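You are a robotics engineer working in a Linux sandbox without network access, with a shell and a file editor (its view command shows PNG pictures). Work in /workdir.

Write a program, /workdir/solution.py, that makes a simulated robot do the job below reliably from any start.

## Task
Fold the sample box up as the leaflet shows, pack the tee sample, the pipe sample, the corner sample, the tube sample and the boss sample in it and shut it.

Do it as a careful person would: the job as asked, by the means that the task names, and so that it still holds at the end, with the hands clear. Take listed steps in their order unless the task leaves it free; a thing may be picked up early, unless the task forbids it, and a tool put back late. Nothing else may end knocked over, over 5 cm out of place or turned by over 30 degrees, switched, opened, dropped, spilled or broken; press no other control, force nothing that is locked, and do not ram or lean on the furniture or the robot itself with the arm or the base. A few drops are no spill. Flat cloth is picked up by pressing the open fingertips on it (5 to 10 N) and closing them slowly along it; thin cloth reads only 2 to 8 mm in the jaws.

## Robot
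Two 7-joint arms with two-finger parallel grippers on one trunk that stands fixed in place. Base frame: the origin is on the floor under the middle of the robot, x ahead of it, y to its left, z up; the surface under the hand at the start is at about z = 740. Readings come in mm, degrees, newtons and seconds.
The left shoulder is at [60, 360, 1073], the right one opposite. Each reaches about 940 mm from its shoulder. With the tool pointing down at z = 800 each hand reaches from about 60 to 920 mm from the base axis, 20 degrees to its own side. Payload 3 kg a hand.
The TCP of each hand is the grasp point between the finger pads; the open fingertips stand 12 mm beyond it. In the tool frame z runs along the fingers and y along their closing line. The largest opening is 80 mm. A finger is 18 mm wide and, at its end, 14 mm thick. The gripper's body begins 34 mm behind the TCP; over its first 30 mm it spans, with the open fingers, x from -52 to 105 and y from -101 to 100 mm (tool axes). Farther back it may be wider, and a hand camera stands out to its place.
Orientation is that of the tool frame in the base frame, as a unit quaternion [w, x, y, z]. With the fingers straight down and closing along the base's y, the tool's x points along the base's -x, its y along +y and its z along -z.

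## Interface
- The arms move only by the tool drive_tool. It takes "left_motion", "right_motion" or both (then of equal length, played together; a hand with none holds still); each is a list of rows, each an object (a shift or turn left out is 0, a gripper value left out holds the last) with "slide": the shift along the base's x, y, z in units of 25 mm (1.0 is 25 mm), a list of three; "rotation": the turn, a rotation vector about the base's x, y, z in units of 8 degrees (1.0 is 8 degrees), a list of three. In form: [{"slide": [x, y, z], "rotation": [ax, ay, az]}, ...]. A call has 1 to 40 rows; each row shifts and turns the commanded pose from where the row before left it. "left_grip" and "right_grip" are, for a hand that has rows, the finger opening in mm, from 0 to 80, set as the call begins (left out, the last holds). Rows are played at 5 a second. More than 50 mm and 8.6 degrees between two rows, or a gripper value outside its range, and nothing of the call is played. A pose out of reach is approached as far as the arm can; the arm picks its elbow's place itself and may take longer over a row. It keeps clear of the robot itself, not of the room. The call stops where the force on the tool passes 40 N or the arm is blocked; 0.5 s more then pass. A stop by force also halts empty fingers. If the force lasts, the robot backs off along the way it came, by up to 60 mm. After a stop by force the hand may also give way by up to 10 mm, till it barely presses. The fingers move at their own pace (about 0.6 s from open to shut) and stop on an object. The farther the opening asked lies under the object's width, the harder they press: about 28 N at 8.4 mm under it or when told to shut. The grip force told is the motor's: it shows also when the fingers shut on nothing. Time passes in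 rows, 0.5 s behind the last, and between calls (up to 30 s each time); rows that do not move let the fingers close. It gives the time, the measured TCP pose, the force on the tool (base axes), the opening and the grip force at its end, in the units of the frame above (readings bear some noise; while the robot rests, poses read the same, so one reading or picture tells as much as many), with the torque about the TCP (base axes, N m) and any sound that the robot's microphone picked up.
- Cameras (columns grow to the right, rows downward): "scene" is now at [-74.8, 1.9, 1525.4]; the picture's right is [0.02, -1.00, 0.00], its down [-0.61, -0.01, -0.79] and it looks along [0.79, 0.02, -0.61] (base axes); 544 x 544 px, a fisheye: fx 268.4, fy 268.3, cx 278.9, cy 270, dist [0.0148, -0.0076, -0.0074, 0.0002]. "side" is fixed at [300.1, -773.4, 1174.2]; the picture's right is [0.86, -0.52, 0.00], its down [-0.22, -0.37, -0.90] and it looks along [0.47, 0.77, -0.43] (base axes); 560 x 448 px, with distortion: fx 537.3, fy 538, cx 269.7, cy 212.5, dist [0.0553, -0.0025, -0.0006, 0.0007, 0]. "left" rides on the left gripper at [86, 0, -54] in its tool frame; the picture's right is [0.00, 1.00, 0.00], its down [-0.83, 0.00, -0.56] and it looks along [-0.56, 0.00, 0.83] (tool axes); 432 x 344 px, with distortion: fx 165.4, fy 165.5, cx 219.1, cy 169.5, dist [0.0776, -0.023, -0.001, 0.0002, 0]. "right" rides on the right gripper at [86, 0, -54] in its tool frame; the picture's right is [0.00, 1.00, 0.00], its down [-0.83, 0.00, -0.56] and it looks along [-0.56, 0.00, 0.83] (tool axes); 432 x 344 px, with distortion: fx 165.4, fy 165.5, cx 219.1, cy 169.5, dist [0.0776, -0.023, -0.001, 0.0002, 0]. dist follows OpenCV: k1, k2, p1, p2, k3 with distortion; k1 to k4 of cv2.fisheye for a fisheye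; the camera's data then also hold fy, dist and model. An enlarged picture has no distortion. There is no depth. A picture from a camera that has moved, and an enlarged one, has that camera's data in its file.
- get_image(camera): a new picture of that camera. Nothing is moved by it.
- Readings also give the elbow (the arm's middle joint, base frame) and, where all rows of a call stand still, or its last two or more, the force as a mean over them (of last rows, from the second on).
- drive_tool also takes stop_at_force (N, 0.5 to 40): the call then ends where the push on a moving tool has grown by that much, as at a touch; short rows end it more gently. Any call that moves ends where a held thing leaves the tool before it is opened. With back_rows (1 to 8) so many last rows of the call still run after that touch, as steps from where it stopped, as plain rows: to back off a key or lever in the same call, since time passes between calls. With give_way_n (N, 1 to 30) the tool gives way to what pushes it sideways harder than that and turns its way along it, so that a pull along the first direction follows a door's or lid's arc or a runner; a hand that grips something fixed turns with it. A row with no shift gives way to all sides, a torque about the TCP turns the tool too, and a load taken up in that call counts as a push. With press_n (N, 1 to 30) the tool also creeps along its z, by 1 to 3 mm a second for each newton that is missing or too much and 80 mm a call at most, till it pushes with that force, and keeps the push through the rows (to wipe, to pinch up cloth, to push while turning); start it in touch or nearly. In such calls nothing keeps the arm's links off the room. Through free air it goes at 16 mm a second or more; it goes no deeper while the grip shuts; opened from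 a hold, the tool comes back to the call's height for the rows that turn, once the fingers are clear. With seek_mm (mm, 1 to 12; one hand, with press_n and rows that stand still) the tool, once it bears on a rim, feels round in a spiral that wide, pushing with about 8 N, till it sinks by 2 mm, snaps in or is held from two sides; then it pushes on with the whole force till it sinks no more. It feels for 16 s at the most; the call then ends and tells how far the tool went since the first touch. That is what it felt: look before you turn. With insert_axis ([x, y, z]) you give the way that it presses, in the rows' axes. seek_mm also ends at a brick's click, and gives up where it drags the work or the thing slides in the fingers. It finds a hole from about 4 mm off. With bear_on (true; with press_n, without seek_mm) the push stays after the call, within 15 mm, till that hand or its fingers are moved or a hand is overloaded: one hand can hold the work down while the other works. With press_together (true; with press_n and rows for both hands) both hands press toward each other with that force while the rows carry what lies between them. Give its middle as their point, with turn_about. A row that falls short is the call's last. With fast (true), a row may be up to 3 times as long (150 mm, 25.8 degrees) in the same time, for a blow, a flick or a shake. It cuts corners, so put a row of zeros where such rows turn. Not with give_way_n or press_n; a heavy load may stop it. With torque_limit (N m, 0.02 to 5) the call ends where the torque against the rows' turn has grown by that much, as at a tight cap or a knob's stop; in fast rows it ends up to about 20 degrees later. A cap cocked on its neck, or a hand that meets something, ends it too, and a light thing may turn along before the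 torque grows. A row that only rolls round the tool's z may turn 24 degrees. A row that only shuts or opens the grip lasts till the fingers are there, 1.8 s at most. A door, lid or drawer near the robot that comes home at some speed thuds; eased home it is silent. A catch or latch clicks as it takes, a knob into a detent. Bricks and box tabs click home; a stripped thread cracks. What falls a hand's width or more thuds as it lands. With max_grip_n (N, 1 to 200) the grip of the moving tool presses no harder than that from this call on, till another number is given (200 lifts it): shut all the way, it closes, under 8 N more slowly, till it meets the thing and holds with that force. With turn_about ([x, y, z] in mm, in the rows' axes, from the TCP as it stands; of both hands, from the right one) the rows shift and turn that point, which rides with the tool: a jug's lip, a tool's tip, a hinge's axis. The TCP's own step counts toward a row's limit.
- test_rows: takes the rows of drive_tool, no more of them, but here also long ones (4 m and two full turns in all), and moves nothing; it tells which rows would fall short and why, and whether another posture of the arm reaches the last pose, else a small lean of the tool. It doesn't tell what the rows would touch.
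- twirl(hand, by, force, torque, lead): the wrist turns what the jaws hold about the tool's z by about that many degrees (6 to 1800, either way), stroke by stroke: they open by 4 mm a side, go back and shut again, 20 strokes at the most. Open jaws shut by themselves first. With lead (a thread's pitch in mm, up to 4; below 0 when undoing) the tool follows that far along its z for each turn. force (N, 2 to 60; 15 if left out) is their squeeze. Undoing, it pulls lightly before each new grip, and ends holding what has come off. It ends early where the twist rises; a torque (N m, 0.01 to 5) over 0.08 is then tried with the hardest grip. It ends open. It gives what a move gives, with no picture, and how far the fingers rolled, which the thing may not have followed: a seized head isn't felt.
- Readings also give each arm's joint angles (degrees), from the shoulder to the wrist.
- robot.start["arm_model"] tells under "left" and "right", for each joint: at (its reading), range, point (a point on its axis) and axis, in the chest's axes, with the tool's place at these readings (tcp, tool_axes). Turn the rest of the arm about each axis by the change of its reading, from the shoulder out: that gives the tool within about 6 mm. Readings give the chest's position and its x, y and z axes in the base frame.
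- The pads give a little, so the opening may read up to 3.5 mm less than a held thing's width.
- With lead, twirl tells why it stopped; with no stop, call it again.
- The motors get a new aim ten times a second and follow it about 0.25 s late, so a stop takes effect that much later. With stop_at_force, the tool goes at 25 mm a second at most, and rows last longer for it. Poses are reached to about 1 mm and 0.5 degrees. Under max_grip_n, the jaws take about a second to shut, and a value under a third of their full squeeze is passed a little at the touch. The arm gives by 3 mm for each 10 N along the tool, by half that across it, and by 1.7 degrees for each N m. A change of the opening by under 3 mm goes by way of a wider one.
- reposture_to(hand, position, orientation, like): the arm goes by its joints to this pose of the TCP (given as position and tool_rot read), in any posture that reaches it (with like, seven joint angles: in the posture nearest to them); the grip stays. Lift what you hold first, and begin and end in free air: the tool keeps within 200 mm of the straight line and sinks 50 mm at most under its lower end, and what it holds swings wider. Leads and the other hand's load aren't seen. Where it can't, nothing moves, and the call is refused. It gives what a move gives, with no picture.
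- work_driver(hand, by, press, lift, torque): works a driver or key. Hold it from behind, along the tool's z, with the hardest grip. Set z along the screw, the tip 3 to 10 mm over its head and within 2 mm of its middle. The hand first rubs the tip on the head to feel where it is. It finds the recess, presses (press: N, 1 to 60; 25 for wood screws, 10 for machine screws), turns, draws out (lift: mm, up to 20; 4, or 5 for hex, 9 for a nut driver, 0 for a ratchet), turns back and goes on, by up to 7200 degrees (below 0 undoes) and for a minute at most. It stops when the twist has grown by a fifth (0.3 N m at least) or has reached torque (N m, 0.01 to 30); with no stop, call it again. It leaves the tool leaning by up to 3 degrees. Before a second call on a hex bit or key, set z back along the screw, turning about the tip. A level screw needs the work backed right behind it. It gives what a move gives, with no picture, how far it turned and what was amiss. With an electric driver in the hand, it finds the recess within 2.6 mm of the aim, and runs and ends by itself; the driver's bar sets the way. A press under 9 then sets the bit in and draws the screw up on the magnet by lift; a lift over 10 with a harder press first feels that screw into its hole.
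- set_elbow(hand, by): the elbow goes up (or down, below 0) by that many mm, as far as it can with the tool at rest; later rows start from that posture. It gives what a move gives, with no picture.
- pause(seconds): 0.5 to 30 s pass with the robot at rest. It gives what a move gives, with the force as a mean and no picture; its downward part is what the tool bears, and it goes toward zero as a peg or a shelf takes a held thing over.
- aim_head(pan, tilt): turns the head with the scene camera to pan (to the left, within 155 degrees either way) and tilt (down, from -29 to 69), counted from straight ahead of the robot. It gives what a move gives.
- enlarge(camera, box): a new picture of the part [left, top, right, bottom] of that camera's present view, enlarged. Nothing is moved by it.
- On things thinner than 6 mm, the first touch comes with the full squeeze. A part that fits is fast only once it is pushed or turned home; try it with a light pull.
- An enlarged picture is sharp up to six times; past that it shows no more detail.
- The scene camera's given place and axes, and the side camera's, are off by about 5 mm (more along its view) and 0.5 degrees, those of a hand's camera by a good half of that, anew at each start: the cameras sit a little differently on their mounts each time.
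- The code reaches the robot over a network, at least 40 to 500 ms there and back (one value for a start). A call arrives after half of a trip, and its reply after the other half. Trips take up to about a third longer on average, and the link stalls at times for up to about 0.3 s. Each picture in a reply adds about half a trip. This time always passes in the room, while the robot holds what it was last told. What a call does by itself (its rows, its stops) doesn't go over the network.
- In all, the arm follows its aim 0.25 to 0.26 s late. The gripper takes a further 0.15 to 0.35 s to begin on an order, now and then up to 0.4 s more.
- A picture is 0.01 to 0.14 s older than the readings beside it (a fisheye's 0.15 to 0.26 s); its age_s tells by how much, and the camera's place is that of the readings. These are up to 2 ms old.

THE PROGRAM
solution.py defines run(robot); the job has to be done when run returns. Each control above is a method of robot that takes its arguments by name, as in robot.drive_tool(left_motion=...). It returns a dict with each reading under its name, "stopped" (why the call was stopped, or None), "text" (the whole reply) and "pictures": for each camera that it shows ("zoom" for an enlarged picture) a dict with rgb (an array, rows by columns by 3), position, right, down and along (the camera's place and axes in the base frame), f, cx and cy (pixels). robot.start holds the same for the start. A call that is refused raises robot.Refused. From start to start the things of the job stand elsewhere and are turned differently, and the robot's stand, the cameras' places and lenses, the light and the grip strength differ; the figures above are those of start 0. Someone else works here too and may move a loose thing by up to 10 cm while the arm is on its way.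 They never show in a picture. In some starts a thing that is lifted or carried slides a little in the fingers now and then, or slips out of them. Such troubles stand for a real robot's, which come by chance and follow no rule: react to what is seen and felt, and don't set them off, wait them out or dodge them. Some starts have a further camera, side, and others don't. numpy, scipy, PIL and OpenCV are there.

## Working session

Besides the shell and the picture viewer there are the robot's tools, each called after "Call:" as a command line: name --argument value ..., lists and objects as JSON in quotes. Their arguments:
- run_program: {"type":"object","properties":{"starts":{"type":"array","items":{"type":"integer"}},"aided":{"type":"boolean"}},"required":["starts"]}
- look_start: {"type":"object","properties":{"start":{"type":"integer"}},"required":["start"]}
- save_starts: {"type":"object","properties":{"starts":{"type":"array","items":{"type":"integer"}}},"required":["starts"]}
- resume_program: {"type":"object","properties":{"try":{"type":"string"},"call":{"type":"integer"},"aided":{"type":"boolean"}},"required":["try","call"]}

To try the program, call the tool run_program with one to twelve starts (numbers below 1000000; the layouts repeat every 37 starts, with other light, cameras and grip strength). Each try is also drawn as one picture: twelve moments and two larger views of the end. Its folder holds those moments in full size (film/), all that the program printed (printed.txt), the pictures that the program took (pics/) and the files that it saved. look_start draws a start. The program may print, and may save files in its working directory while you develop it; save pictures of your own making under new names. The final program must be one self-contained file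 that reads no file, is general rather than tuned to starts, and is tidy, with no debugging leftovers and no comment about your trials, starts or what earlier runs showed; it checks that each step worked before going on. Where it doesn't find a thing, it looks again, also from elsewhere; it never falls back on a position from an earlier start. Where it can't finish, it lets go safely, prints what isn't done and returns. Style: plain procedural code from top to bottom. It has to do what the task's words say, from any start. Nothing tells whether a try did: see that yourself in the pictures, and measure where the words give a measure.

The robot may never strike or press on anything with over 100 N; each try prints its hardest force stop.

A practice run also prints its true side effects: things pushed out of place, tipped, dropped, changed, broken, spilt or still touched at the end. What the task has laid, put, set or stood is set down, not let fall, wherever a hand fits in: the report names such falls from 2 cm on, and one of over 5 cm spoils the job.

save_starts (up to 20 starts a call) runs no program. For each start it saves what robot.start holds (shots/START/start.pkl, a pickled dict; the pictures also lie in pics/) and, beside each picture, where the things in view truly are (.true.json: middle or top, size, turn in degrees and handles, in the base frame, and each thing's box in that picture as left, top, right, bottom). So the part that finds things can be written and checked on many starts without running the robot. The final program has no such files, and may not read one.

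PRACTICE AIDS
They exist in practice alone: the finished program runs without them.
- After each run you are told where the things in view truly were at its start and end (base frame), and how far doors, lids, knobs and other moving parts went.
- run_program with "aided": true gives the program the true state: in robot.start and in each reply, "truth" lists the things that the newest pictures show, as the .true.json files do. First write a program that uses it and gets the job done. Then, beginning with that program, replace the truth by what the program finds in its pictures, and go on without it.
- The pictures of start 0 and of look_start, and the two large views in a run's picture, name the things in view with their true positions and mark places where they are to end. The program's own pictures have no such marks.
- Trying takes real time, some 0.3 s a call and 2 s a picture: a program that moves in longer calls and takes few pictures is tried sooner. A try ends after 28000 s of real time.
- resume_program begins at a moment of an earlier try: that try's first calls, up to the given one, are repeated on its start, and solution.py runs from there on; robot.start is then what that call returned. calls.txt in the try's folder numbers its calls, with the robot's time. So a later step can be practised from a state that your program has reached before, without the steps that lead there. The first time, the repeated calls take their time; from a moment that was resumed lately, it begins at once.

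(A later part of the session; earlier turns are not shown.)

Call:
run_program --starts '[1,6,7,8,13,17,25,26,27,15,22,32]' --aided true

```text
start 1: the program crashed; ended at 6 s after 3 calls; force stops 0; side effects: none; picture: runs/043_start1/film.png
truly, at the start (base frame, mm): sample box middle [530.0, -255.0, 741.0], turned -150.0 degrees; tee sample middle [543.0, 31.0, 755.0], turned 95.0 degrees; sample box inside top [530.0, -257.0, 743.0], turned -150.0 degrees; pipe sample middle [542.0, 239.0, 755.0], turned -90.0 degrees; corner sample middle [421.0, 83.0, 755.0], turned 9.0 degrees; tube sample middle [744.0, -72.0, 755.0], turned -19.0 degrees; boss sample middle [622.0, 95.0, 754.0], turned 119.0 degrees; sample box back wall middle [583.0, -348.0, 741.0], turned to -0.0 degrees (shut 90.0, open 0.0); sample box right back ear middle [481.0, -406.0, 741.0], turned to 0.0 degrees (shut 90.0, open 0.0); sample box lid middle [633.0, -437.0, 741.0], turned to 0.0 degrees (shut 90.0, open 0.0); sample box right side middle [428.0, -313.0, 741.0], turned to 0.0 degrees (shut 90.0, open 0.0); sample box right lid wing middle [542.0, -492.0, 741.0], turned to 0.0 degrees (shut 90.0, open 0.0); sample box left back ear middle [684.0, -290.0, 741.0], turned to 0.0 degrees (shut 90.0, open 0.0); sample box left lid wing middle [728.0, -387.0, 741.0], turned to 0.0 degrees (shut 90.0, open 0.0); sample box left side middle [631.0, -197.0, 741.0], turned to 0.0 degrees (shut 90.0, open 0.0); sample box lid flap middle [682.0, -521.0, 741.0], turned to 0.0 degrees (shut 90.0, open 0.0)
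truly, at the end (base frame, mm): sample box middle [530.0, -255.0, 741.0], turned -150.0 degrees; tee sample middle [543.0, 31.0, 755.0], turned 95.0 degrees; sample box inside top [530.0, -257.0, 743.0], turned -150.0 degrees; pipe sample middle [542.0, 239.0, 755.0], turned -90.0 degrees; corner sample middle [421.0, 83.0, 755.0], turned 9.0 degrees; tube sample middle [744.0, -72.0, 755.0], turned -19.0 degrees; boss sample middle [622.0, 95.0, 754.0], turned 119.0 degrees; sample box right back ear middle [481.0, -406.0, 741.0], turned to 0.0 degrees (shut 90.0, open 0.0); sample box right lid wing middle [542.0, -492.0, 741.0], turned to 0.0 degrees (shut 90.0, open 0.0); sample box right side middle [428.0, -313.0, 741.0], turned to 0.0 degrees (shut 90.0, open 0.0); sample box back wall middle [583.0, -348.0, 741.0], turned to -0.0 degrees (shut 90.0, open 0.0); sample box lid middle [633.0, -437.0, 741.0], turned to 0.0 degrees (shut 90.0, open 0.0); sample box right front ear middle [375.0, -220.0, 741.0], turned to -0.0 degrees (shut 90.0, open 0.0); sample box lid flap middle [682.0, -521.0, 741.0], turned to 0.0 degrees (shut 90.0, open 0.0)
truly, parts that move: sample box back wall turns from 90 (shut) to 0 (open) degrees: -0 at the start, -0 to -0 on the way, -0 at the end; sample box right back ear turns from 90 (shut) to 0 (open) degrees: 0 at the start, 0 to 0 on the way, 0 at the end; sample box lid turns from 90 (shut) to 0 (open) degrees: 0 at the start, 0 to 0 on the way, 0 at the end; sample box right side turns from 90 (shut) to 0 (open) degrees: 0 at the start, 0 to 0 on the way, 0 at the end; sample box right lid wing turns from 90 (shut) to 0 (open) degrees: 0 at the start, 0 to 0 on the way, 0 at the end; sample box left back ear turns from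 90 (shut) to 0 (open) degrees: 0 at the start, 0 to 0 on the way, 0 at the end; sample box left lid wing turns from 90 (shut) to 0 (open) degrees: 0 at the start, 0 to 0 on the way, 0 at the end; sample box left side turns from 90 (shut) to 0 (open) degrees: 0 at the start, 0 to 0 on the way, 0 at the end
Traceback (most recent call last):
  File "solution.py", line 878, in run
    survey()
    ~~~~~~^^
  File "solution.py", line 446, in survey
    pics = [look_from(middle + turn((aside, 0), heading), heading, height)
            ~~~~~~~~~^^^^^^^^^^^^^^^^^^^^^^^^^^^^^^^^^^^^^^^^^^^^^^^^^^^^^
  File "solution.py", line 432, in look_from
    travel('right', np.array([*point, BENCH + height, heading, 0, 0]), hold=1)
    ~~~~~~^^^^^^^^^^^^^^^^^^^^^^^^^^^^^^^^^^^^^^^^^^^^^^^^^^^^^^^^^^^^^^^^^^^^
  File "solution.py", line 346, in travel
    go(hand, *path, pose, **options)
    ~~^^^^^^^^^^^^^^^^^^^^^^^^^^^^^^
  File "solution.py", line 325, in go
    move({hand: path}, grips=None if grip is None else {hand: grip}, **options)
    ~~~~^^^^^^^^^^^^^^^^^^^^^^^^^^^^^^^^^^^^^^^^^^^^^^^^^^^^^^^^^^^^^^^^^^^^^^^
  File "solution.py", line 289, in move
    if np.linalg.norm(force(hand)) < 2.5 and np.linalg.norm((measured(hand) - S.aim[hand])[:3]) > 2:
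                      ~~~~~^^^^^^
  File "solution.py", line 272, in force
    return np.array(S.reply[hand + '_force'], float)
                    ~~~~~~~^^^^^^^^^^^^^^^^^
KeyError: 'right_force'

start 6: the program crashed; ended at 6 s after 3 calls; force stops 0; side effects: none; picture: runs/043_start6/film.png
truly, at the start (base frame, mm): sample box middle [601.0, -142.0, 741.0], turned -25.0 degrees; tee sample middle [468.0, 93.0, 755.0], turned 7.0 degrees; sample box inside top [602.0, -141.0, 743.0], turned -25.0 degrees; pipe sample middle [606.0, 371.0, 755.0], turned -121.0 degrees; corner sample middle [540.0, 196.0, 755.0], turned 118.0 degrees; tube sample middle [458.0, 171.0, 755.0], turned -4.0 degrees; boss sample middle [605.0, 212.0, 754.0], turned -172.0 degrees; sample box left side middle [495.0, -93.0, 741.0], turned to 0.0 degrees (shut 90.0, open 0.0); sample box left back ear middle [541.0, 4.0, 741.0], turned to 0.0 degrees (shut 90.0, open 0.0); sample box left front ear middle [450.0, -190.0, 741.0], turned to -0.0 degrees (shut 90.0, open 0.0); sample box back wall middle [647.0, -45.0, 741.0], turned to 0.0 degrees (shut 90.0, open 0.0); sample box front wall middle [556.0, -240.0, 741.0], turned to 0.0 degrees (shut 90.0, open 0.0); sample box wall top middle [544.0, -266.0, 741.0], turned to -0.0 degrees (shut 90.0, open 0.0); sample box inner wall middle [531.0, -291.0, 741.0], turned to -0.0 degrees (shut 90.0, open 0.0); sample box left lid wing middle [595.0, 95.0, 741.0], turned to 0.0 degrees (shut 90.0, open 0.0); sample box right side middle [708.0, -192.0, 741.0], turned to 0.0 degrees (shut 90.0, open 0.0)
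truly, at the end (base frame, mm): sample box middle [601.0, -142.0, 741.0], turned -25.0 degrees; tee sample middle [468.0, 93.0, 755.0], turned 7.0 degrees; sample box inside top [602.0, -141.0, 743.0], turned -25.0 degrees; pipe sample middle [606.0, 371.0, 755.0], turned -121.0 degrees; corner sample middle [540.0, 196.0, 755.0], turned 118.0 degrees; tube sample middle [458.0, 171.0, 755.0], turned -4.0 degrees; boss sample middle [605.0, 212.0, 754.0], turned -172.0 degrees; sample box inner wall middle [531.0, -291.0, 741.0], turned to -0.0 degrees (shut 90.0, open 0.0); sample box wall top middle [544.0, -266.0, 741.0], turned to -0.0 degrees (shut 90.0, open 0.0)
truly, parts that move: sample box left side turns from 90 (shut) to 0 (open) degrees: 0 at the start, 0 to 0 on the way, 0 at the end; sample box left back ear turns from 90 (shut) to 0 (open) degrees: 0 at the start, 0 to 0 on the way, 0 at the end; sample box left front ear turns from 90 (shut) to 0 (open) degrees: -0 at the start, -0 to -0 on the way, -0 at the end; sample box back wall turns from 90 (shut) to 0 (open) degrees: 0 at the start, 0 to 0 on the way, 0 at the end; sample box front wall turns from 90 (shut) to 0 (open) degrees: 0 at the start, 0 to 0 on the way, 0 at the end; sample box wall top turns from 90 (shut) to 0 (open) degrees: -0 at the start, -0 to -0 on the way, -0 at the end; sample box inner wall turns from 90 (shut) to 0 (open) degrees: -0 at the start, -0 to -0 on the way, -0 at the end; sample box left lid wing turns from 90 (shut) to 0 (open) degrees: 0 at the start, 0 to 0 on the way, 0 at the end
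Traceback (most recent call last):
  File "solution.py", line 878, in run
    survey()
    ~~~~~~^^
  File "solution.py", line 446, in survey
    pics = [look_from(middle + turn((aside, 0), heading), heading, height)
            ~~~~~~~~~^^^^^^^^^^^^^^^^^^^^^^^^^^^^^^^^^^^^^^^^^^^^^^^^^^^^^
  File "solution.py", line 432, in look_from
    travel('right', np.array([*point, BENCH + height, heading, 0, 0]), hold=1)
    ~~~~~~^^^^^^^^^^^^^^^^^^^^^^^^^^^^^^^^^^^^^^^^^^^^^^^^^^^^^^^^^^^^^^^^^^^^
  File "solution.py", line 346, in travel
    go(hand, *path, pose, **options)
    ~~^^^^^^^^^^^^^^^^^^^^^^^^^^^^^^
  File "solution.py", line 325, in go
    move({hand: path}, grips=None if grip is None else {hand: grip}, **options)
    ~~~~^^^^^^^^^^^^^^^^^^^^^^^^^^^^^^^^^^^^^^^^^^^^^^^^^^^^^^^^^^^^^^^^^^^^^^^
  File "solution.py", line 289, in move
    if np.linalg.norm(force(hand)) < 2.5 and np.linalg.norm((measured(hand) - S.aim[hand])[:3]) > 2:
                      ~~~~~^^^^^^
  File "solution.py", line 272, in force
    return np.array(S.reply[hand + '_force'], float)
                    ~~~~~~~^^^^^^^^^^^^^^^^^
KeyError: 'right_force'

start 7: the program crashed; ended at 6 s after 3 calls; force stops 0; side effects: none; picture: runs/043_start7/film.png
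truly, at the start (base frame, mm): sample box middle [716.0, -190.0, 741.0], turned 160.0 degrees; tee sample middle [683.0, 40.0, 755.0], turned -8.0 degrees; sample box inside top [715.0, -192.0, 743.0], turned 160.0 degrees; pipe sample middle [817.0, 3.0, 755.0], turned -165.0 degrees; corner sample middle [828.0, 136.0, 755.0], turned 167.0 degrees; tube sample middle [630.0, 150.0, 755.0], turned 68.0 degrees; boss sample middle [741.0, 129.0, 754.0], turned 73.0 degrees; sample box right back ear middle [570.0, -251.0, 741.0], turned to 0.0 degrees (shut 90.0, open 0.0); sample box right side middle [605.0, -151.0, 741.0], turned to 0.0 degrees (shut 90.0, open 0.0); sample box right front ear middle [642.0, -50.0, 741.0], turned to -0.0 degrees (shut 90.0, open 0.0); sample box right lid wing middle [544.0, -354.0, 741.0], turned to 0.0 degrees (shut 90.0, open 0.0); sample box back wall middle [680.0, -291.0, 741.0], turned to -0.0 degrees (shut 90.0, open 0.0); sample box inner wall middle [771.0, -35.0, 741.0], turned to -0.0 degrees (shut 90.0, open 0.0); sample box wall top middle [762.0, -62.0, 741.0], turned to -0.0 degrees (shut 90.0, open 0.0); sample box lid middle [645.0, -387.0, 741.0], turned to 0.0 degrees (shut 90.0, open 0.0); sample box front wall middle [752.0, -89.0, 741.0], turned to -0.0 degrees (shut 90.0, open 0.0)
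truly, at the end (base frame, mm): sample box middle [716.0, -190.0, 741.0], turned 160.0 degrees; tee sample middle [683.0, 40.0, 755.0], turned -8.0 degrees; sample box inside top [715.0, -192.0, 743.0], turned 160.0 degrees; pipe sample middle [817.0, 3.0, 755.0], turned -165.0 degrees; corner sample middle [828.0, 136.0, 755.0], turned 167.0 degrees; tube sample middle [630.0, 150.0, 755.0], turned 68.0 degrees; boss sample middle [741.0, 129.0, 754.0], turned 73.0 degrees; sample box right lid wing middle [544.0, -354.0, 741.0], turned to 0.0 degrees (shut 90.0, open 0.0); sample box lid flap middle [612.0, -479.0, 741.0], turned to 0.0 degrees (shut 90.0, open 0.0); sample box lid middle [645.0, -387.0, 741.0], turned to 0.0 degrees (shut 90.0, open 0.0)
truly, parts that move: sample box right back ear turns from 90 (shut) to 0 (open) degrees: 0 at the start, 0 to 0 on the way, 0 at the end; sample box right side turns from 90 (shut) to 0 (open) degrees: 0 at the start, 0 to 0 on the way, 0 at the end; sample box right front ear turns from 90 (shut) to 0 (open) degrees: -0 at the start, -0 to -0 on the way, -0 at the end; sample box right lid wing turns from 90 (shut) to 0 (open) degrees: 0 at the start, 0 to 0 on the way, 0 at the end; sample box back wall turns from 90 (shut) to 0 (open) degrees: -0 at the start, -0 to -0 on the way, -0 at the end; sample box inner wall turns from 90 (shut) to 0 (open) degrees: -0 at the start, -0 to -0 on the way, -0 at the end; sample box wall top turns from 90 (shut) to 0 (open) degrees: -0 at the start, -0 to -0 on the way, -0 at the end; sample box lid turns from 90 (shut) to 0 (open) degrees: 0 at the start, 0 to 0 on the way, 0 at the end
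Traceback (most recent call last):
  File "solution.py", line 878, in run
    survey()
    ~~~~~~^^
  File "solution.py", line 446, in survey
    pics = [look_from(middle + turn((aside, 0), heading), heading, height)
            ~~~~~~~~~^^^^^^^^^^^^^^^^^^^^^^^^^^^^^^^^^^^^^^^^^^^^^^^^^^^^^
  File "solution.py", line 432, in look_from
    travel('right', np.array([*point, BENCH + height, heading, 0, 0]), hold=1)
    ~~~~~~^^^^^^^^^^^^^^^^^^^^^^^^^^^^^^^^^^^^^^^^^^^^^^^^^^^^^^^^^^^^^^^^^^^^
  File "solution.py", line 346, in travel
    go(hand, *path, pose, **options)
    ~~^^^^^^^^^^^^^^^^^^^^^^^^^^^^^^
  File "solution.py", line 325, in go
    move({hand: path}, grips=None if grip is None else {hand: grip}, **options)
    ~~~~^^^^^^^^^^^^^^^^^^^^^^^^^^^^^^^^^^^^^^^^^^^^^^^^^^^^^^^^^^^^^^^^^^^^^^^
  File "solution.py", line 289, in move
    if np.linalg.norm(force(hand)) < 2.5 and np.linalg.norm((measured(hand) - S.aim[hand])[:3]) > 2:
                      ~~~~~^^^^^^
  File "solution.py", line 272, in force
    return np.array(S.reply[hand + '_force'], float)
                    ~~~~~~~^^^^^^^^^^^^^^^^^
KeyError: 'right_force'

start 8: the program crashed; ended at 5 s after 3 calls; force stops 0; side effects: none; picture: runs/043_start8/film.png
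truly, at the start (base frame, mm): sample box middle [617.0, -108.0, 741.0], turned -152.0 degrees; tee sample middle [569.0, 293.0, 755.0], turned 105.0 degrees; sample box inside top [617.0, -110.0, 743.0], turned -152.0 degrees; pipe sample middle [870.0, 105.0, 755.0], turned 86.0 degrees; corner sample middle [801.0, 279.0, 755.0], turned 107.0 degrees; tube sample middle [731.0, 193.0, 755.0], turned 90.0 degrees; boss sample middle [598.0, 130.0, 754.0], turned -25.0 degrees; sample box right side middle [513.0, -163.0, 741.0], turned to 0.0 degrees (shut 90.0, open 0.0); sample box right back ear middle [563.0, -257.0, 741.0], turned to 0.0 degrees (shut 90.0, open 0.0); sample box back wall middle [667.0, -203.0, 741.0], turned to -0.0 degrees (shut 90.0, open 0.0); sample box right front ear middle [463.0, -68.0, 741.0], turned to -0.0 degrees (shut 90.0, open 0.0); sample box right lid wing middle [621.0, -346.0, 741.0], turned to 0.0 degrees (shut 90.0, open 0.0); sample box front wall middle [567.0, -13.0, 741.0], turned to -0.0 degrees (shut 90.0, open 0.0); sample box lid middle [714.0, -294.0, 741.0], turned to 0.0 degrees (shut 90.0, open 0.0); sample box wall top middle [553.0, 12.0, 741.0], turned to -0.0 degrees (shut 90.0, open 0.0); sample box left side middle [720.0, -54.0, 741.0], turned to 0.0 degrees (shut 90.0, open 0.0)
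truly, at the end (base frame, mm): sample box middle [617.0, -108.0, 741.0], turned -152.0 degrees; tee sample middle [569.0, 293.0, 755.0], turned 105.0 degrees; sample box inside top [617.0, -110.0, 743.0], turned -152.0 degrees; pipe sample middle [870.0, 105.0, 755.0], turned 86.0 degrees; corner sample middle [801.0, 279.0, 755.0], turned 107.0 degrees; tube sample middle [731.0, 193.0, 755.0], turned 90.0 degrees; boss sample middle [598.0, 130.0, 754.0], turned -25.0 degrees; sample box right lid wing middle [621.0, -346.0, 741.0], turned to 0.0 degrees (shut 90.0, open 0.0)
truly, parts that move: sample box right side turns from 90 (shut) to 0 (open) degrees: 0 at the start, 0 to 0 on the way, 0 at the end; sample box right back ear turns from 90 (shut) to 0 (open) degrees: 0 at the start, 0 to 0 on the way, 0 at the end; sample box back wall turns from 90 (shut) to 0 (open) degrees: -0 at the start, -0 to -0 on the way, -0 at the end; sample box right front ear turns from 90 (shut) to 0 (open) degrees: -0 at the start, -0 to -0 on the way, -0 at the end; sample box right lid wing turns from 90 (shut) to 0 (open) degrees: 0 at the start, 0 to 0 on the way, 0 at the end; sample box front wall turns from 90 (shut) to 0 (open) degrees: -0 at the start, -0 to -0 on the way, -0 at the end; sample box lid turns from 90 (shut) to 0 (open) degrees: 0 at the start, 0 to 0 on the way, 0 at the end; sample box wall top turns from 90 (shut) to 0 (open) degrees: -0 at the start, -0 to -0 on the way, -0 at the end
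Traceback (most recent call last):
  File "solution.py", line 878, in run
    survey()
    ~~~~~~^^
  File "solution.py", line 446, in survey
    pics = [look_from(middle + turn((aside, 0), heading), heading, height)
            ~~~~~~~~~^^^^^^^^^^^^^^^^^^^^^^^^^^^^^^^^^^^^^^^^^^^^^^^^^^^^^
  File "solution.py", line 432, in look_from
    travel('right', np.array([*point, BENCH + height, heading, 0, 0]), hold=1)
    ~~~~~~^^^^^^^^^^^^^^^^^^^^^^^^^^^^^^^^^^^^^^^^^^^^^^^^^^^^^^^^^^^^^^^^^^^^
  File "solution.py", line 346, in travel
    go(hand, *path, pose, **options)
    ~~^^^^^^^^^^^^^^^^^^^^^^^^^^^^^^
  File "solution.py", line 325, in go
    move({hand: path}, grips=None if grip is None else {hand: grip}, **options)
    ~~~~^^^^^^^^^^^^^^^^^^^^^^^^^^^^^^^^^^^^^^^^^^^^^^^^^^^^^^^^^^^^^^^^^^^^^^^
  File "solution.py", line 289, in move
    if np.linalg.norm(force(hand)) < 2.5 and np.linalg.norm((measured(hand) - S.aim[hand])[:3]) > 2:
                      ~~~~~^^^^^^
  File "solution.py", line 272, in force
    return np.array(S.reply[hand + '_force'], float)
                    ~~~~~~~^^^^^^^^^^^^^^^^^
KeyError: 'right_force'

start 13: the program crashed; ended at 6 s after 3 calls; force stops 0; side effects: none; picture: runs/043_start13/film.png
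truly, at the start (base frame, mm): sample box middle [682.0, -104.0, 741.0], turned 173.0 degrees; tee sample middle [880.0, 72.0, 755.0], turned -157.0 degrees; sample box inside top [682.0, -105.0, 743.0], turned 173.0 degrees; pipe sample middle [562.0, 97.0, 755.0], turned -139.0 degrees; corner sample middle [676.0, 116.0, 755.0], turned -156.0 degrees; tube sample middle [753.0, 271.0, 755.0], turned 127.0 degrees; boss sample middle [873.0, 242.0, 754.0], turned 118.0 degrees; sample box right side middle [566.0, -89.0, 741.0], turned to 0.0 degrees (shut 90.0, open 0.0); sample box back wall middle [669.0, -210.0, 741.0], turned to -0.0 degrees (shut 90.0, open 0.0); sample box right back ear middle [553.0, -195.0, 741.0], turned to 0.0 degrees (shut 90.0, open 0.0); sample box front wall middle [696.0, 3.0, 741.0], turned to -0.0 degrees (shut 90.0, open 0.0); sample box right front ear middle [580.0, 17.0, 741.0], turned to -0.0 degrees (shut 90.0, open 0.0); sample box left side middle [799.0, -118.0, 741.0], turned to 0.0 degrees (shut 90.0, open 0.0); sample box wall top middle [699.0, 31.0, 741.0], turned to -0.0 degrees (shut 90.0, open 0.0); sample box left back ear middle [785.0, -224.0, 741.0], turned to 0.0 degrees (shut 90.0, open 0.0); sample box lid middle [657.0, -311.0, 741.0], turned to 0.0 degrees (shut 90.0, open 0.0)
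truly, at the end (base frame, mm): sample box middle [682.0, -104.0, 741.0], turned 173.0 degrees; tee sample middle [880.0, 72.0, 755.0], turned -157.0 degrees; sample box inside top [682.0, -105.0, 743.0], turned 173.0 degrees; pipe sample middle [562.0, 97.0, 755.0], turned -139.0 degrees; corner sample middle [676.0, 116.0, 755.0], turned -156.0 degrees; tube sample middle [753.0, 271.0, 755.0], turned 127.0 degrees; boss sample middle [873.0, 242.0, 754.0], turned 118.0 degrees; sample box right lid wing middle [550.0, -302.0, 741.0], turned to 0.0 degrees (shut 90.0, open 0.0); sample box lid flap middle [645.0, -408.0, 741.0], turned to 0.0 degrees (shut 90.0, open 0.0)
truly, parts that move: sample box right side turns from 90 (shut) to 0 (open) degrees: 0 at the start, 0 to 0 on the way, 0 at the end; sample box back wall turns from 90 (shut) to 0 (open) degrees: -0 at the start, -0 to -0 on the way, -0 at the end; sample box right back ear turns from 90 (shut) to 0 (open) degrees: 0 at the start, 0 to 0 on the way, 0 at the end; sample box front wall turns from 90 (shut) to 0 (open) degrees: -0 at the start, -0 to -0 on the way, -0 at the end; sample box right front ear turns from 90 (shut) to 0 (open) degrees: -0 at the start, -0 to -0 on the way, -0 at the end; sample box left side turns from 90 (shut) to 0 (open) degrees: 0 at the start, 0 to 0 on the way, 0 at the end; sample box wall top turns from 90 (shut) to 0 (open) degrees: -0 at the start, -0 to -0 on the way, -0 at the end; sample box left back ear turns from 90 (shut) to 0 (open) degrees: 0 at the start, 0 to 0 on the way, 0 at the end
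Traceback (most recent call last):
  File "solution.py", line 878, in run
    survey()
    ~~~~~~^^
  File "solution.py", line 446, in survey
    pics = [look_from(middle + turn((aside, 0), heading), heading, height)
            ~~~~~~~~~^^^^^^^^^^^^^^^^^^^^^^^^^^^^^^^^^^^^^^^^^^^^^^^^^^^^^
  File "solution.py", line 432, in look_from
    travel('right', np.array([*point, BENCH + height, heading, 0, 0]), hold=1)
    ~~~~~~^^^^^^^^^^^^^^^^^^^^^^^^^^^^^^^^^^^^^^^^^^^^^^^^^^^^^^^^^^^^^^^^^^^^
  File "solution.py", line 346, in travel
    go(hand, *path, pose, **options)
    ~~^^^^^^^^^^^^^^^^^^^^^^^^^^^^^^
  File "solution.py", line 325, in go
    move({hand: path}, grips=None if grip is None else {hand: grip}, **options)
    ~~~~^^^^^^^^^^^^^^^^^^^^^^^^^^^^^^^^^^^^^^^^^^^^^^^^^^^^^^^^^^^^^^^^^^^^^^^
  File "solution.py", line 289, in move
    if np.linalg.norm(force(hand)) < 2.5 and np.linalg.norm((measured(hand) - S.aim[hand])[:3]) > 2:
                      ~~~~~^^^^^^
  File "solution.py", line 272, in force
    return np.array(S.reply[hand + '_force'], float)
                    ~~~~~~~^^^^^^^^^^^^^^^^^
KeyError: 'right_force'

start 17: the program crashed; ended at 5 s after 3 calls; force stops 0; side effects: none; picture: runs/043_start17/film.png
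truly, at the start (base frame, mm): sample box middle [707.0, -117.0, 741.0], turned 172.0 degrees; tee sample middle [773.0, 227.0, 755.0], turned 0.0 degrees; sample box inside top [707.0, -118.0, 743.0], turned 172.0 degrees; pipe sample middle [550.0, 197.0, 755.0], turned 164.0 degrees; corner sample middle [566.0, 82.0, 755.0], turned 87.0 degrees; tube sample middle [635.0, 238.0, 755.0], turned 126.0 degrees; boss sample middle [895.0, 109.0, 754.0], turned -42.0 degrees; sample box lid middle [677.0, -324.0, 741.0], turned to 0.0 degrees (shut 90.0, open 0.0); sample box right lid wing middle [571.0, -312.0, 741.0], turned to 0.0 degrees (shut 90.0, open 0.0); sample box back wall middle [692.0, -223.0, 741.0], turned to -0.0 degrees (shut 90.0, open 0.0); sample box right back ear middle [576.0, -206.0, 741.0], turned to 0.0 degrees (shut 90.0, open 0.0); sample box lid flap middle [663.0, -420.0, 741.0], turned to 0.0 degrees (shut 90.0, open 0.0); sample box left lid wing middle [782.0, -342.0, 741.0], turned to 0.0 degrees (shut 90.0, open 0.0); sample box right side middle [591.0, -100.0, 741.0], turned to 0.0 degrees (shut 90.0, open 0.0); sample box left back ear middle [808.0, -239.0, 741.0], turned to 0.0 degrees (shut 90.0, open 0.0); sample box left side middle [823.0, -133.0, 741.0], turned to 0.0 degrees (shut 90.0, open 0.0)
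truly, at the end (base frame, mm): sample box middle [707.0, -117.0, 741.0], turned 172.0 degrees; tee sample middle [773.0, 227.0, 755.0], turned 0.0 degrees; sample box inside top [707.0, -118.0, 743.0], turned 172.0 degrees; pipe sample middle [550.0, 197.0, 755.0], turned 164.0 degrees; corner sample middle [566.0, 82.0, 755.0], turned 87.0 degrees; tube sample middle [635.0, 238.0, 755.0], turned 126.0 degrees; boss sample middle [895.0, 109.0, 754.0], turned -42.0 degrees; sample box right lid wing middle [571.0, -312.0, 741.0], turned to 0.0 degrees (shut 90.0, open 0.0); sample box lid flap middle [663.0, -420.0, 741.0], turned to 0.0 degrees (shut 90.0, open 0.0)
truly, parts that move: sample box lid turns from 90 (shut) to 0 (open) degrees: 0 at the start, 0 to 0 on the way, 0 at the end; sample box right lid wing turns from 90 (shut) to 0 (open) degrees: 0 at the start, 0 to 0 on the way, 0 at the end; sample box back wall turns from 90 (shut) to 0 (open) degrees: -0 at the start, -0 to -0 on the way, -0 at the end; sample box right back ear turns from 90 (shut) to 0 (open) degrees: 0 at the start, 0 to 0 on the way, 0 at the end; sample box lid flap turns from 90 (shut) to 0 (open) degrees: 0 at the start, 0 to 0 on the way, 0 at the end; sample box left lid wing turns from 90 (shut) to 0 (open) degrees: 0 at the start, 0 to 0 on the way, 0 at the end; sample box right side turns from 90 (shut) to 0 (open) degrees: 0 at the start, 0 to 0 on the way, 0 at the end; sample box left back ear turns from 90 (shut) to 0 (open) degrees: 0 at the start, 0 to 0 on the way, 0 at the end
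Traceback (most recent call last):
  File "solution.py", line 878, in run
    survey()
    ~~~~~~^^
  File "solution.py", line 446, in survey
    pics = [look_from(middle + turn((aside, 0), heading), heading, height)
            ~~~~~~~~~^^^^^^^^^^^^^^^^^^^^^^^^^^^^^^^^^^^^^^^^^^^^^^^^^^^^^
  File "solution.py", line 432, in look_from
    travel('right', np.array([*point, BENCH + height, heading, 0, 0]), hold=1)
    ~~~~~~^^^^^^^^^^^^^^^^^^^^^^^^^^^^^^^^^^^^^^^^^^^^^^^^^^^^^^^^^^^^^^^^^^^^
  File "solution.py", line 346, in travel
    go(hand, *path, pose, **options)
    ~~^^^^^^^^^^^^^^^^^^^^^^^^^^^^^^
  File "solution.py", line 325, in go
    move({hand: path}, grips=None if grip is None else {hand: grip}, **options)
    ~~~~^^^^^^^^^^^^^^^^^^^^^^^^^^^^^^^^^^^^^^^^^^^^^^^^^^^^^^^^^^^^^^^^^^^^^^^
  File "solution.py", line 289, in move
    if np.linalg.norm(force(hand)) < 2.5 and np.linalg.norm((measured(hand) - S.aim[hand])[:3]) > 2:
                      ~~~~~^^^^^^
  File "solution.py", line 272, in force
    return np.array(S.reply[hand + '_force'], float)
                    ~~~~~~~^^^^^^^^^^^^^^^^^
KeyError: 'right_force'

start 25: the program crashed; ended at 6 s after 3 calls; force stops 0; side effects: none; picture: runs/043_start25/film.png
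truly, at the start (base frame, mm): sample box middle [675.0, -276.0, 741.0], turned -152.0 degrees; tee sample middle [648.0, 286.0, 755.0], turned 78.0 degrees; sample box inside top [675.0, -278.0, 743.0], turned -152.0 degrees; pipe sample middle [800.0, 213.0, 755.0], turned 17.0 degrees; corner sample middle [872.0, 30.0, 755.0], turned 156.0 degrees; tube sample middle [599.0, -2.0, 755.0], turned 128.0 degrees; boss sample middle [726.0, 242.0, 754.0], turned 88.0 degrees; sample box right front ear middle [521.0, -235.0, 741.0], turned to -0.0 degrees (shut 90.0, open 0.0); sample box front wall middle [625.0, -181.0, 741.0], turned to -0.0 degrees (shut 90.0, open 0.0); sample box wall top middle [611.0, -156.0, 741.0], turned to -0.0 degrees (shut 90.0, open 0.0); sample box inner wall middle [598.0, -130.0, 741.0], turned to -0.0 degrees (shut 90.0, open 0.0); sample box right side middle [571.0, -331.0, 741.0], turned to 0.0 degrees (shut 90.0, open 0.0); sample box left front ear middle [728.0, -127.0, 741.0], turned to -0.0 degrees (shut 90.0, open 0.0); sample box left side middle [778.0, -222.0, 741.0], turned to 0.0 degrees (shut 90.0, open 0.0); sample box right back ear middle [621.0, -425.0, 741.0], turned to 0.0 degrees (shut 90.0, open 0.0); sample box back wall middle [724.0, -371.0, 741.0], turned to -0.0 degrees (shut 90.0, open 0.0)
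truly, at the end (base frame, mm): sample box middle [675.0, -276.0, 741.0], turned -152.0 degrees; tee sample middle [648.0, 286.0, 755.0], turned 78.0 degrees; sample box inside top [675.0, -278.0, 743.0], turned -152.0 degrees; pipe sample middle [800.0, 213.0, 755.0], turned 17.0 degrees; corner sample middle [872.0, 30.0, 755.0], turned 156.0 degrees; tube sample middle [599.0, -2.0, 755.0], turned 128.0 degrees; boss sample middle [726.0, 242.0, 754.0], turned 88.0 degrees; sample box right back ear middle [621.0, -425.0, 741.0], turned to 0.0 degrees (shut 90.0, open 0.0); sample box right side middle [571.0, -331.0, 741.0], turned to 0.0 degrees (shut 90.0, open 0.0); sample box right lid wing middle [679.0, -514.0, 741.0], turned to 0.0 degrees (shut 90.0, open 0.0)
truly, parts that move: sample box right front ear turns from 90 (shut) to 0 (open) degrees: -0 at the start, -0 to -0 on the way, -0 at the end; sample box front wall turns from 90 (shut) to 0 (open) degrees: -0 at the start, -0 to -0 on the way, -0 at the end; sample box wall top turns from 90 (shut) to 0 (open) degrees: -0 at the start, -0 to -0 on the way, -0 at the end; sample box inner wall turns from 90 (shut) to 0 (open) degrees: -0 at the start, -0 to -0 on the way, -0 at the end; sample box right side turns from 90 (shut) to 0 (open) degrees: 0 at the start, 0 to 0 on the way, 0 at the end; sample box left front ear turns from 90 (shut) to 0 (open) degrees: -0 at the start, -0 to -0 on the way, -0 at the end; sample box left side turns from 90 (shut) to 0 (open) degrees: 0 at the start, 0 to 0 on the way, 0 at the end; sample box right back ear turns from 90 (shut) to 0 (open) degrees: 0 at the start, 0 to 0 on the way, 0 at the end
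Traceback (most recent call last):
  File "solution.py", line 878, in run
    survey()
    ~~~~~~^^
  File "solution.py", line 446, in survey
    pics = [look_from(middle + turn((aside, 0), heading), heading, height)
            ~~~~~~~~~^^^^^^^^^^^^^^^^^^^^^^^^^^^^^^^^^^^^^^^^^^^^^^^^^^^^^
  File "solution.py", line 432, in look_from
    travel('right', np.array([*point, BENCH + height, heading, 0, 0]), hold=1)
    ~~~~~~^^^^^^^^^^^^^^^^^^^^^^^^^^^^^^^^^^^^^^^^^^^^^^^^^^^^^^^^^^^^^^^^^^^^
  File "solution.py", line 346, in travel
    go(hand, *path, pose, **options)
    ~~^^^^^^^^^^^^^^^^^^^^^^^^^^^^^^
  File "solution.py", line 325, in go
    move({hand: path}, grips=None if grip is None else {hand: grip}, **options)
    ~~~~^^^^^^^^^^^^^^^^^^^^^^^^^^^^^^^^^^^^^^^^^^^^^^^^^^^^^^^^^^^^^^^^^^^^^^^
  File "solution.py", line 289, in move
    if np.linalg.norm(force(hand)) < 2.5 and np.linalg.norm((measured(hand) - S.aim[hand])[:3]) > 2:
                      ~~~~~^^^^^^
  File "solution.py", line 272, in force
    return np.array(S.reply[hand + '_force'], float)
                    ~~~~~~~^^^^^^^^^^^^^^^^^
KeyError: 'right_force'

start 26: the program crashed; ended at 5 s after 3 calls; force stops 0; side effects: none; picture: runs/043_start26/film.png
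truly, at the start (base frame, mm): sample box middle [644.0, -242.0, 741.0], turned -159.0 degrees; tee sample middle [399.0, 79.0, 755.0], turned 74.0 degrees; sample box inside top [645.0, -244.0, 743.0], turned -159.0 degrees; pipe sample middle [522.0, 0.0, 755.0], turned 111.0 degrees; corner sample middle [558.0, 133.0, 755.0], turned -50.0 degrees; tube sample middle [406.0, -49.0, 755.0], turned -28.0 degrees; boss sample middle [653.0, -4.0, 754.0], turned 111.0 degrees; sample box right side middle [535.0, -284.0, 741.0], turned to 0.0 degrees (shut 90.0, open 0.0); sample box right back ear middle [573.0, -384.0, 741.0], turned to 0.0 degrees (shut 90.0, open 0.0); sample box back wall middle [682.0, -342.0, 741.0], turned to -0.0 degrees (shut 90.0, open 0.0); sample box right front ear middle [496.0, -184.0, 741.0], turned to -0.0 degrees (shut 90.0, open 0.0); sample box front wall middle [606.0, -142.0, 741.0], turned to -0.0 degrees (shut 90.0, open 0.0); sample box wall top middle [595.0, -115.0, 741.0], turned to -0.0 degrees (shut 90.0, open 0.0); sample box right lid wing middle [620.0, -479.0, 741.0], turned to 0.0 degrees (shut 90.0, open 0.0); sample box inner wall middle [585.0, -89.0, 741.0], turned to -0.0 degrees (shut 90.0, open 0.0); sample box left side middle [754.0, -200.0, 741.0], turned to 0.0 degrees (shut 90.0, open 0.0)
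truly, at the end (base frame, mm): sample box middle [644.0, -242.0, 741.0], turned -159.0 degrees; tee sample middle [399.0, 79.0, 755.0], turned 74.0 degrees; sample box inside top [645.0, -244.0, 743.0], turned -159.0 degrees; pipe sample middle [522.0, 0.0, 755.0], turned 111.0 degrees; corner sample middle [558.0, 133.0, 755.0], turned -50.0 degrees; tube sample middle [406.0, -49.0, 755.0], turned -28.0 degrees; boss sample middle [653.0, -4.0, 754.0], turned 111.0 degrees; sample box right back ear middle [573.0, -384.0, 741.0], turned to 0.0 degrees (shut 90.0, open 0.0); sample box right lid wing middle [620.0, -479.0, 741.0], turned to 0.0 degrees (shut 90.0, open 0.0); sample box right side middle [535.0, -284.0, 741.0], turned to 0.0 degrees (shut 90.0, open 0.0)
truly, parts that move: sample box right side turns from 90 (shut) to 0 (open) degrees: 0 at the start, 0 to 0 on the way, 0 at the end; sample box right back ear turns from 90 (shut) to 0 (open) degrees: 0 at the start, 0 to 0 on the way, 0 at the end; sample box back wall turns from 90 (shut) to 0 (open) degrees: -0 at the start, -0 to -0 on the way, -0 at the end; sample box right front ear turns from 90 (shut) to 0 (open) degrees: -0 at the start, -0 to -0 on the way, -0 at the end; sample box front wall turns from 90 (shut) to 0 (open) degrees: -0 at the start, -0 to -0 on the way, -0 at the end; sample box wall top turns from 90 (shut) to 0 (open) degrees: -0 at the start, -0 to -0 on the way, -0 at the end; sample box right lid wing turns from 90 (shut) to 0 (open) degrees: 0 at the start, 0 to 0 on the way, 0 at the end; sample box inner wall turns from 90 (shut) to 0 (open) degrees: -0 at the start, -0 to -0 on the way, -0 at the end
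Traceback (most recent call last):
  File "solution.py", line 878, in run
    survey()
    ~~~~~~^^
  File "solution.py", line 446, in survey
    pics = [look_from(middle + turn((aside, 0), heading), heading, height)
            ~~~~~~~~~^^^^^^^^^^^^^^^^^^^^^^^^^^^^^^^^^^^^^^^^^^^^^^^^^^^^^
  File "solution.py", line 432, in look_from
    travel('right', np.array([*point, BENCH + height, heading, 0, 0]), hold=1)
    ~~~~~~^^^^^^^^^^^^^^^^^^^^^^^^^^^^^^^^^^^^^^^^^^^^^^^^^^^^^^^^^^^^^^^^^^^^
  File "solution.py", line 346, in travel
    go(hand, *path, pose, **options)
    ~~^^^^^^^^^^^^^^^^^^^^^^^^^^^^^^
  File "solution.py", line 325, in go
    move({hand: path}, grips=None if grip is None else {hand: grip}, **options)
    ~~~~^^^^^^^^^^^^^^^^^^^^^^^^^^^^^^^^^^^^^^^^^^^^^^^^^^^^^^^^^^^^^^^^^^^^^^^
  File "solution.py", line 289, in move
    if np.linalg.norm(force(hand)) < 2.5 and np.linalg.norm((measured(hand) - S.aim[hand])[:3]) > 2:
                      ~~~~~^^^^^^
  File "solution.py", line 272, in force
    return np.array(S.reply[hand + '_force'], float)
                    ~~~~~~~^^^^^^^^^^^^^^^^^
KeyError: 'right_force'

start 27: the program crashed; ended at 5 s after 3 calls; force stops 0; side effects: none; picture: runs/043_start27/film.png
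truly, at the start (base frame, mm): sample box middle [655.0, -172.0, 741.0], turned -2.0 degrees; tee sample middle [825.0, 211.0, 755.0], turned -133.0 degrees; sample box inside top [655.0, -170.0, 743.0], turned -2.0 degrees; pipe sample middle [540.0, 134.0, 755.0], turned 10.0 degrees; corner sample middle [893.0, 155.0, 755.0], turned -179.0 degrees; tube sample middle [566.0, 206.0, 755.0], turned -105.0 degrees; boss sample middle [671.0, 202.0, 754.0], turned 173.0 degrees; sample box left side middle [538.0, -167.0, 741.0], turned to 0.0 degrees (shut 90.0, open 0.0); sample box left back ear middle [542.0, -61.0, 741.0], turned to 0.0 degrees (shut 90.0, open 0.0); sample box back wall middle [659.0, -64.0, 741.0], turned to -0.0 degrees (shut 90.0, open 0.0); sample box left front ear middle [534.0, -275.0, 741.0], turned to -0.0 degrees (shut 90.0, open 0.0); sample box front wall middle [651.0, -279.0, 741.0], turned to -0.0 degrees (shut 90.0, open 0.0); sample box left lid wing middle [556.0, 45.0, 741.0], turned to 0.0 degrees (shut 90.0, open 0.0); sample box wall top middle [650.0, -308.0, 741.0], turned to -0.0 degrees (shut 90.0, open 0.0); sample box lid middle [662.0, 38.0, 741.0], turned to 0.0 degrees (shut 90.0, open 0.0); sample box inner wall middle [649.0, -336.0, 741.0], turned to -0.0 degrees (shut 90.0, open 0.0)
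truly, at the end (base frame, mm): sample box middle [655.0, -172.0, 741.0], turned -2.0 degrees; tee sample middle [825.0, 211.0, 755.0], turned -133.0 degrees; sample box inside top [655.0, -170.0, 743.0], turned -2.0 degrees; pipe sample middle [540.0, 134.0, 755.0], turned 10.0 degrees; corner sample middle [893.0, 155.0, 755.0], turned -179.0 degrees; tube sample middle [566.0, 206.0, 755.0], turned -105.0 degrees; boss sample middle [671.0, 202.0, 754.0], turned 173.0 degrees; sample box left front ear middle [534.0, -275.0, 741.0], turned to -0.0 degrees (shut 90.0, open 0.0)
truly, parts that move: sample box left side turns from 90 (shut) to 0 (open) degrees: 0 at the start, 0 to 0 on the way, 0 at the end; sample box left back ear turns from 90 (shut) to 0 (open) degrees: 0 at the start, 0 to 0 on the way, 0 at the end; sample box back wall turns from 90 (shut) to 0 (open) degrees: -0 at the start, -0 to -0 on the way, -0 at the end; sample box left front ear turns from 90 (shut) to 0 (open) degrees: -0 at the start, -0 to -0 on the way, -0 at the end; sample box front wall turns from 90 (shut) to 0 (open) degrees: -0 at the start, -0 to -0 on the way, -0 at the end; sample box left lid wing turns from 90 (shut) to 0 (open) degrees: 0 at the start, 0 to 0 on the way, 0 at the end; sample box wall top turns from 90 (shut) to 0 (open) degrees: -0 at the start, -0 to -0 on the way, -0 at the end; sample box lid turns from 90 (shut) to 0 (open) degrees: 0 at the start, 0 to 0 on the way, 0 at the end
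Traceback (most recent call last):
  File "solution.py", line 878, in run
    survey()
    ~~~~~~^^
  File "solution.py", line 446, in survey
    pics = [look_from(middle + turn((aside, 0), heading), heading, height)
            ~~~~~~~~~^^^^^^^^^^^^^^^^^^^^^^^^^^^^^^^^^^^^^^^^^^^^^^^^^^^^^
  File "solution.py", line 432, in look_from
    travel('right', np.array([*point, BENCH + height, heading, 0, 0]), hold=1)
    ~~~~~~^^^^^^^^^^^^^^^^^^^^^^^^^^^^^^^^^^^^^^^^^^^^^^^^^^^^^^^^^^^^^^^^^^^^
  File "solution.py", line 346, in travel
    go(hand, *path, pose, **options)
    ~~^^^^^^^^^^^^^^^^^^^^^^^^^^^^^^
  File "solution.py", line 325, in go
    move({hand: path}, grips=None if grip is None else {hand: grip}, **options)
    ~~~~^^^^^^^^^^^^^^^^^^^^^^^^^^^^^^^^^^^^^^^^^^^^^^^^^^^^^^^^^^^^^^^^^^^^^^^
  File "solution.py", line 289, in move
    if np.linalg.norm(force(hand)) < 2.5 and np.linalg.norm((measured(hand) - S.aim[hand])[:3]) > 2:
                      ~~~~~^^^^^^
  File "solution.py", line 272, in force
    return np.array(S.reply[hand + '_force'], float)
                    ~~~~~~~^^^^^^^^^^^^^^^^^
KeyError: 'right_force'

start 15: the program crashed; ended at 6 s after 3 calls; force stops 0; side effects: none; picture: runs/043_start15/film.png
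truly, at the start (base frame, mm): sample box middle [663.0, -192.0, 741.0], turned 141.0 degrees; tee sample middle [595.0, 211.0, 755.0], turned -94.0 degrees; sample box inside top [661.0, -193.0, 743.0], turned 141.0 degrees; pipe sample middle [513.0, 77.0, 755.0], turned -84.0 degrees; corner sample middle [669.0, 79.0, 755.0], turned -74.0 degrees; tube sample middle [685.0, 195.0, 755.0], turned -173.0 degrees; boss sample middle [826.0, 100.0, 754.0], turned 95.0 degrees; sample box right back ear middle [504.0, -200.0, 741.0], turned to 0.0 degrees (shut 90.0, open 0.0); sample box right lid wing middle [446.0, -289.0, 741.0], turned to 0.0 degrees (shut 90.0, open 0.0); sample box back wall middle [595.0, -275.0, 741.0], turned to -0.0 degrees (shut 90.0, open 0.0); sample box lid middle [530.0, -354.0, 741.0], turned to 0.0 degrees (shut 90.0, open 0.0); sample box right side middle [572.0, -118.0, 741.0], turned to 0.0 degrees (shut 90.0, open 0.0); sample box lid flap middle [469.0, -429.0, 741.0], turned to 0.0 degrees (shut 90.0, open 0.0); sample box left back ear middle [686.0, -348.0, 741.0], turned to 0.0 degrees (shut 90.0, open 0.0); sample box left lid wing middle [611.0, -424.0, 741.0], turned to 0.0 degrees (shut 90.0, open 0.0); sample box right front ear middle [640.0, -34.0, 741.0], turned to -0.0 degrees (shut 90.0, open 0.0)
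truly, at the end (base frame, mm): sample box middle [663.0, -192.0, 741.0], turned 141.0 degrees; tee sample middle [595.0, 211.0, 755.0], turned -94.0 degrees; sample box inside top [661.0, -193.0, 743.0], turned 141.0 degrees; pipe sample middle [513.0, 77.0, 755.0], turned -84.0 degrees; corner sample middle [669.0, 79.0, 755.0], turned -74.0 degrees; tube sample middle [685.0, 195.0, 755.0], turned -173.0 degrees; boss sample middle [826.0, 100.0, 754.0], turned 95.0 degrees; sample box lid flap middle [469.0, -429.0, 741.0], turned to 0.0 degrees (shut 90.0, open 0.0); sample box lid middle [530.0, -354.0, 741.0], turned to 0.0 degrees (shut 90.0, open 0.0); sample box right lid wing middle [446.0, -289.0, 741.0], turned to 0.0 degrees (shut 90.0, open 0.0); sample box left lid wing middle [611.0, -424.0, 741.0], turned to 0.0 degrees (shut 90.0, open 0.0)
truly, parts that move: sample box right back ear turns from 90 (shut) to 0 (open) degrees: 0 at the start, 0 to 0 on the way, 0 at the end; sample box right lid wing turns from 90 (shut) to 0 (open) degrees: 0 at the start, 0 to 0 on the way, 0 at the end; sample box back wall turns from 90 (shut) to 0 (open) degrees: -0 at the start, -0 to -0 on the way, -0 at the end; sample box lid turns from 90 (shut) to 0 (open) degrees: 0 at the start, 0 to 0 on the way, 0 at the end; sample box right side turns from 90 (shut) to 0 (open) degrees: 0 at the start, 0 to 0 on the way, 0 at the end; sample box lid flap turns from 90 (shut) to 0 (open) degrees: 0 at the start, 0 to 0 on the way, 0 at the end; sample box left back ear turns from 90 (shut) to 0 (open) degrees: 0 at the start, 0 to 0 on the way, 0 at the end; sample box left lid wing turns from 90 (shut) to 0 (open) degrees: 0 at the start, 0 to 0 on the way, 0 at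 the end
Traceback (most recent call last):
  File "solution.py", line 878, in run
    survey()
    ~~~~~~^^
  File "solution.py", line 446, in survey
    pics = [look_from(middle + turn((aside, 0), heading), heading, height)
            ~~~~~~~~~^^^^^^^^^^^^^^^^^^^^^^^^^^^^^^^^^^^^^^^^^^^^^^^^^^^^^
  File "solution.py", line 432, in look_from
    travel('right', np.array([*point, BENCH + height, heading, 0, 0]), hold=1)
    ~~~~~~^^^^^^^^^^^^^^^^^^^^^^^^^^^^^^^^^^^^^^^^^^^^^^^^^^^^^^^^^^^^^^^^^^^^
  File "solution.py", line 346, in travel
    go(hand, *path, pose, **options)
    ~~^^^^^^^^^^^^^^^^^^^^^^^^^^^^^^
  File "solution.py", line 325, in go
    move({hand: path}, grips=None if grip is None else {hand: grip}, **options)
    ~~~~^^^^^^^^^^^^^^^^^^^^^^^^^^^^^^^^^^^^^^^^^^^^^^^^^^^^^^^^^^^^^^^^^^^^^^^
  File "solution.py", line 289, in move
    if np.linalg.norm(force(hand)) < 2.5 and np.linalg.norm((measured(hand) - S.aim[hand])[:3]) > 2:
                      ~~~~~^^^^^^
  File "solution.py", line 272, in force
    return np.array(S.reply[hand + '_force'], float)
                    ~~~~~~~^^^^^^^^^^^^^^^^^
KeyError: 'right_force'

start 22: the program crashed; ended at 5 s after 3 calls; force stops 0; side effects: none; picture: runs/043_start22/film.png
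truly, at the start (base frame, mm): sample box middle [687.0, -266.0, 741.0], turned 155.0 degrees; tee sample middle [645.0, 32.0, 755.0], turned 86.0 degrees; sample box inside top [686.0, -268.0, 743.0], turned 155.0 degrees; pipe sample middle [745.0, 98.0, 755.0], turned 160.0 degrees; corner sample middle [749.0, -17.0, 755.0], turned 95.0 degrees; tube sample middle [528.0, -20.0, 755.0], turned 83.0 degrees; boss sample middle [828.0, 70.0, 754.0], turned 107.0 degrees; sample box right back ear middle [535.0, -313.0, 741.0], turned to 0.0 degrees (shut 90.0, open 0.0); sample box back wall middle [641.0, -363.0, 741.0], turned to -0.0 degrees (shut 90.0, open 0.0); sample box right side middle [581.0, -216.0, 741.0], turned to 0.0 degrees (shut 90.0, open 0.0); sample box right lid wing middle [500.0, -413.0, 741.0], turned to 0.0 degrees (shut 90.0, open 0.0); sample box lid middle [597.0, -456.0, 741.0], turned to 0.0 degrees (shut 90.0, open 0.0); sample box left back ear middle [747.0, -413.0, 741.0], turned to 0.0 degrees (shut 90.0, open 0.0); sample box left lid wing middle [692.0, -504.0, 741.0], turned to 0.0 degrees (shut 90.0, open 0.0); sample box left side middle [793.0, -316.0, 741.0], turned to 0.0 degrees (shut 90.0, open 0.0); sample box lid flap middle [556.0, -544.0, 741.0], turned to 0.0 degrees (shut 90.0, open 0.0)
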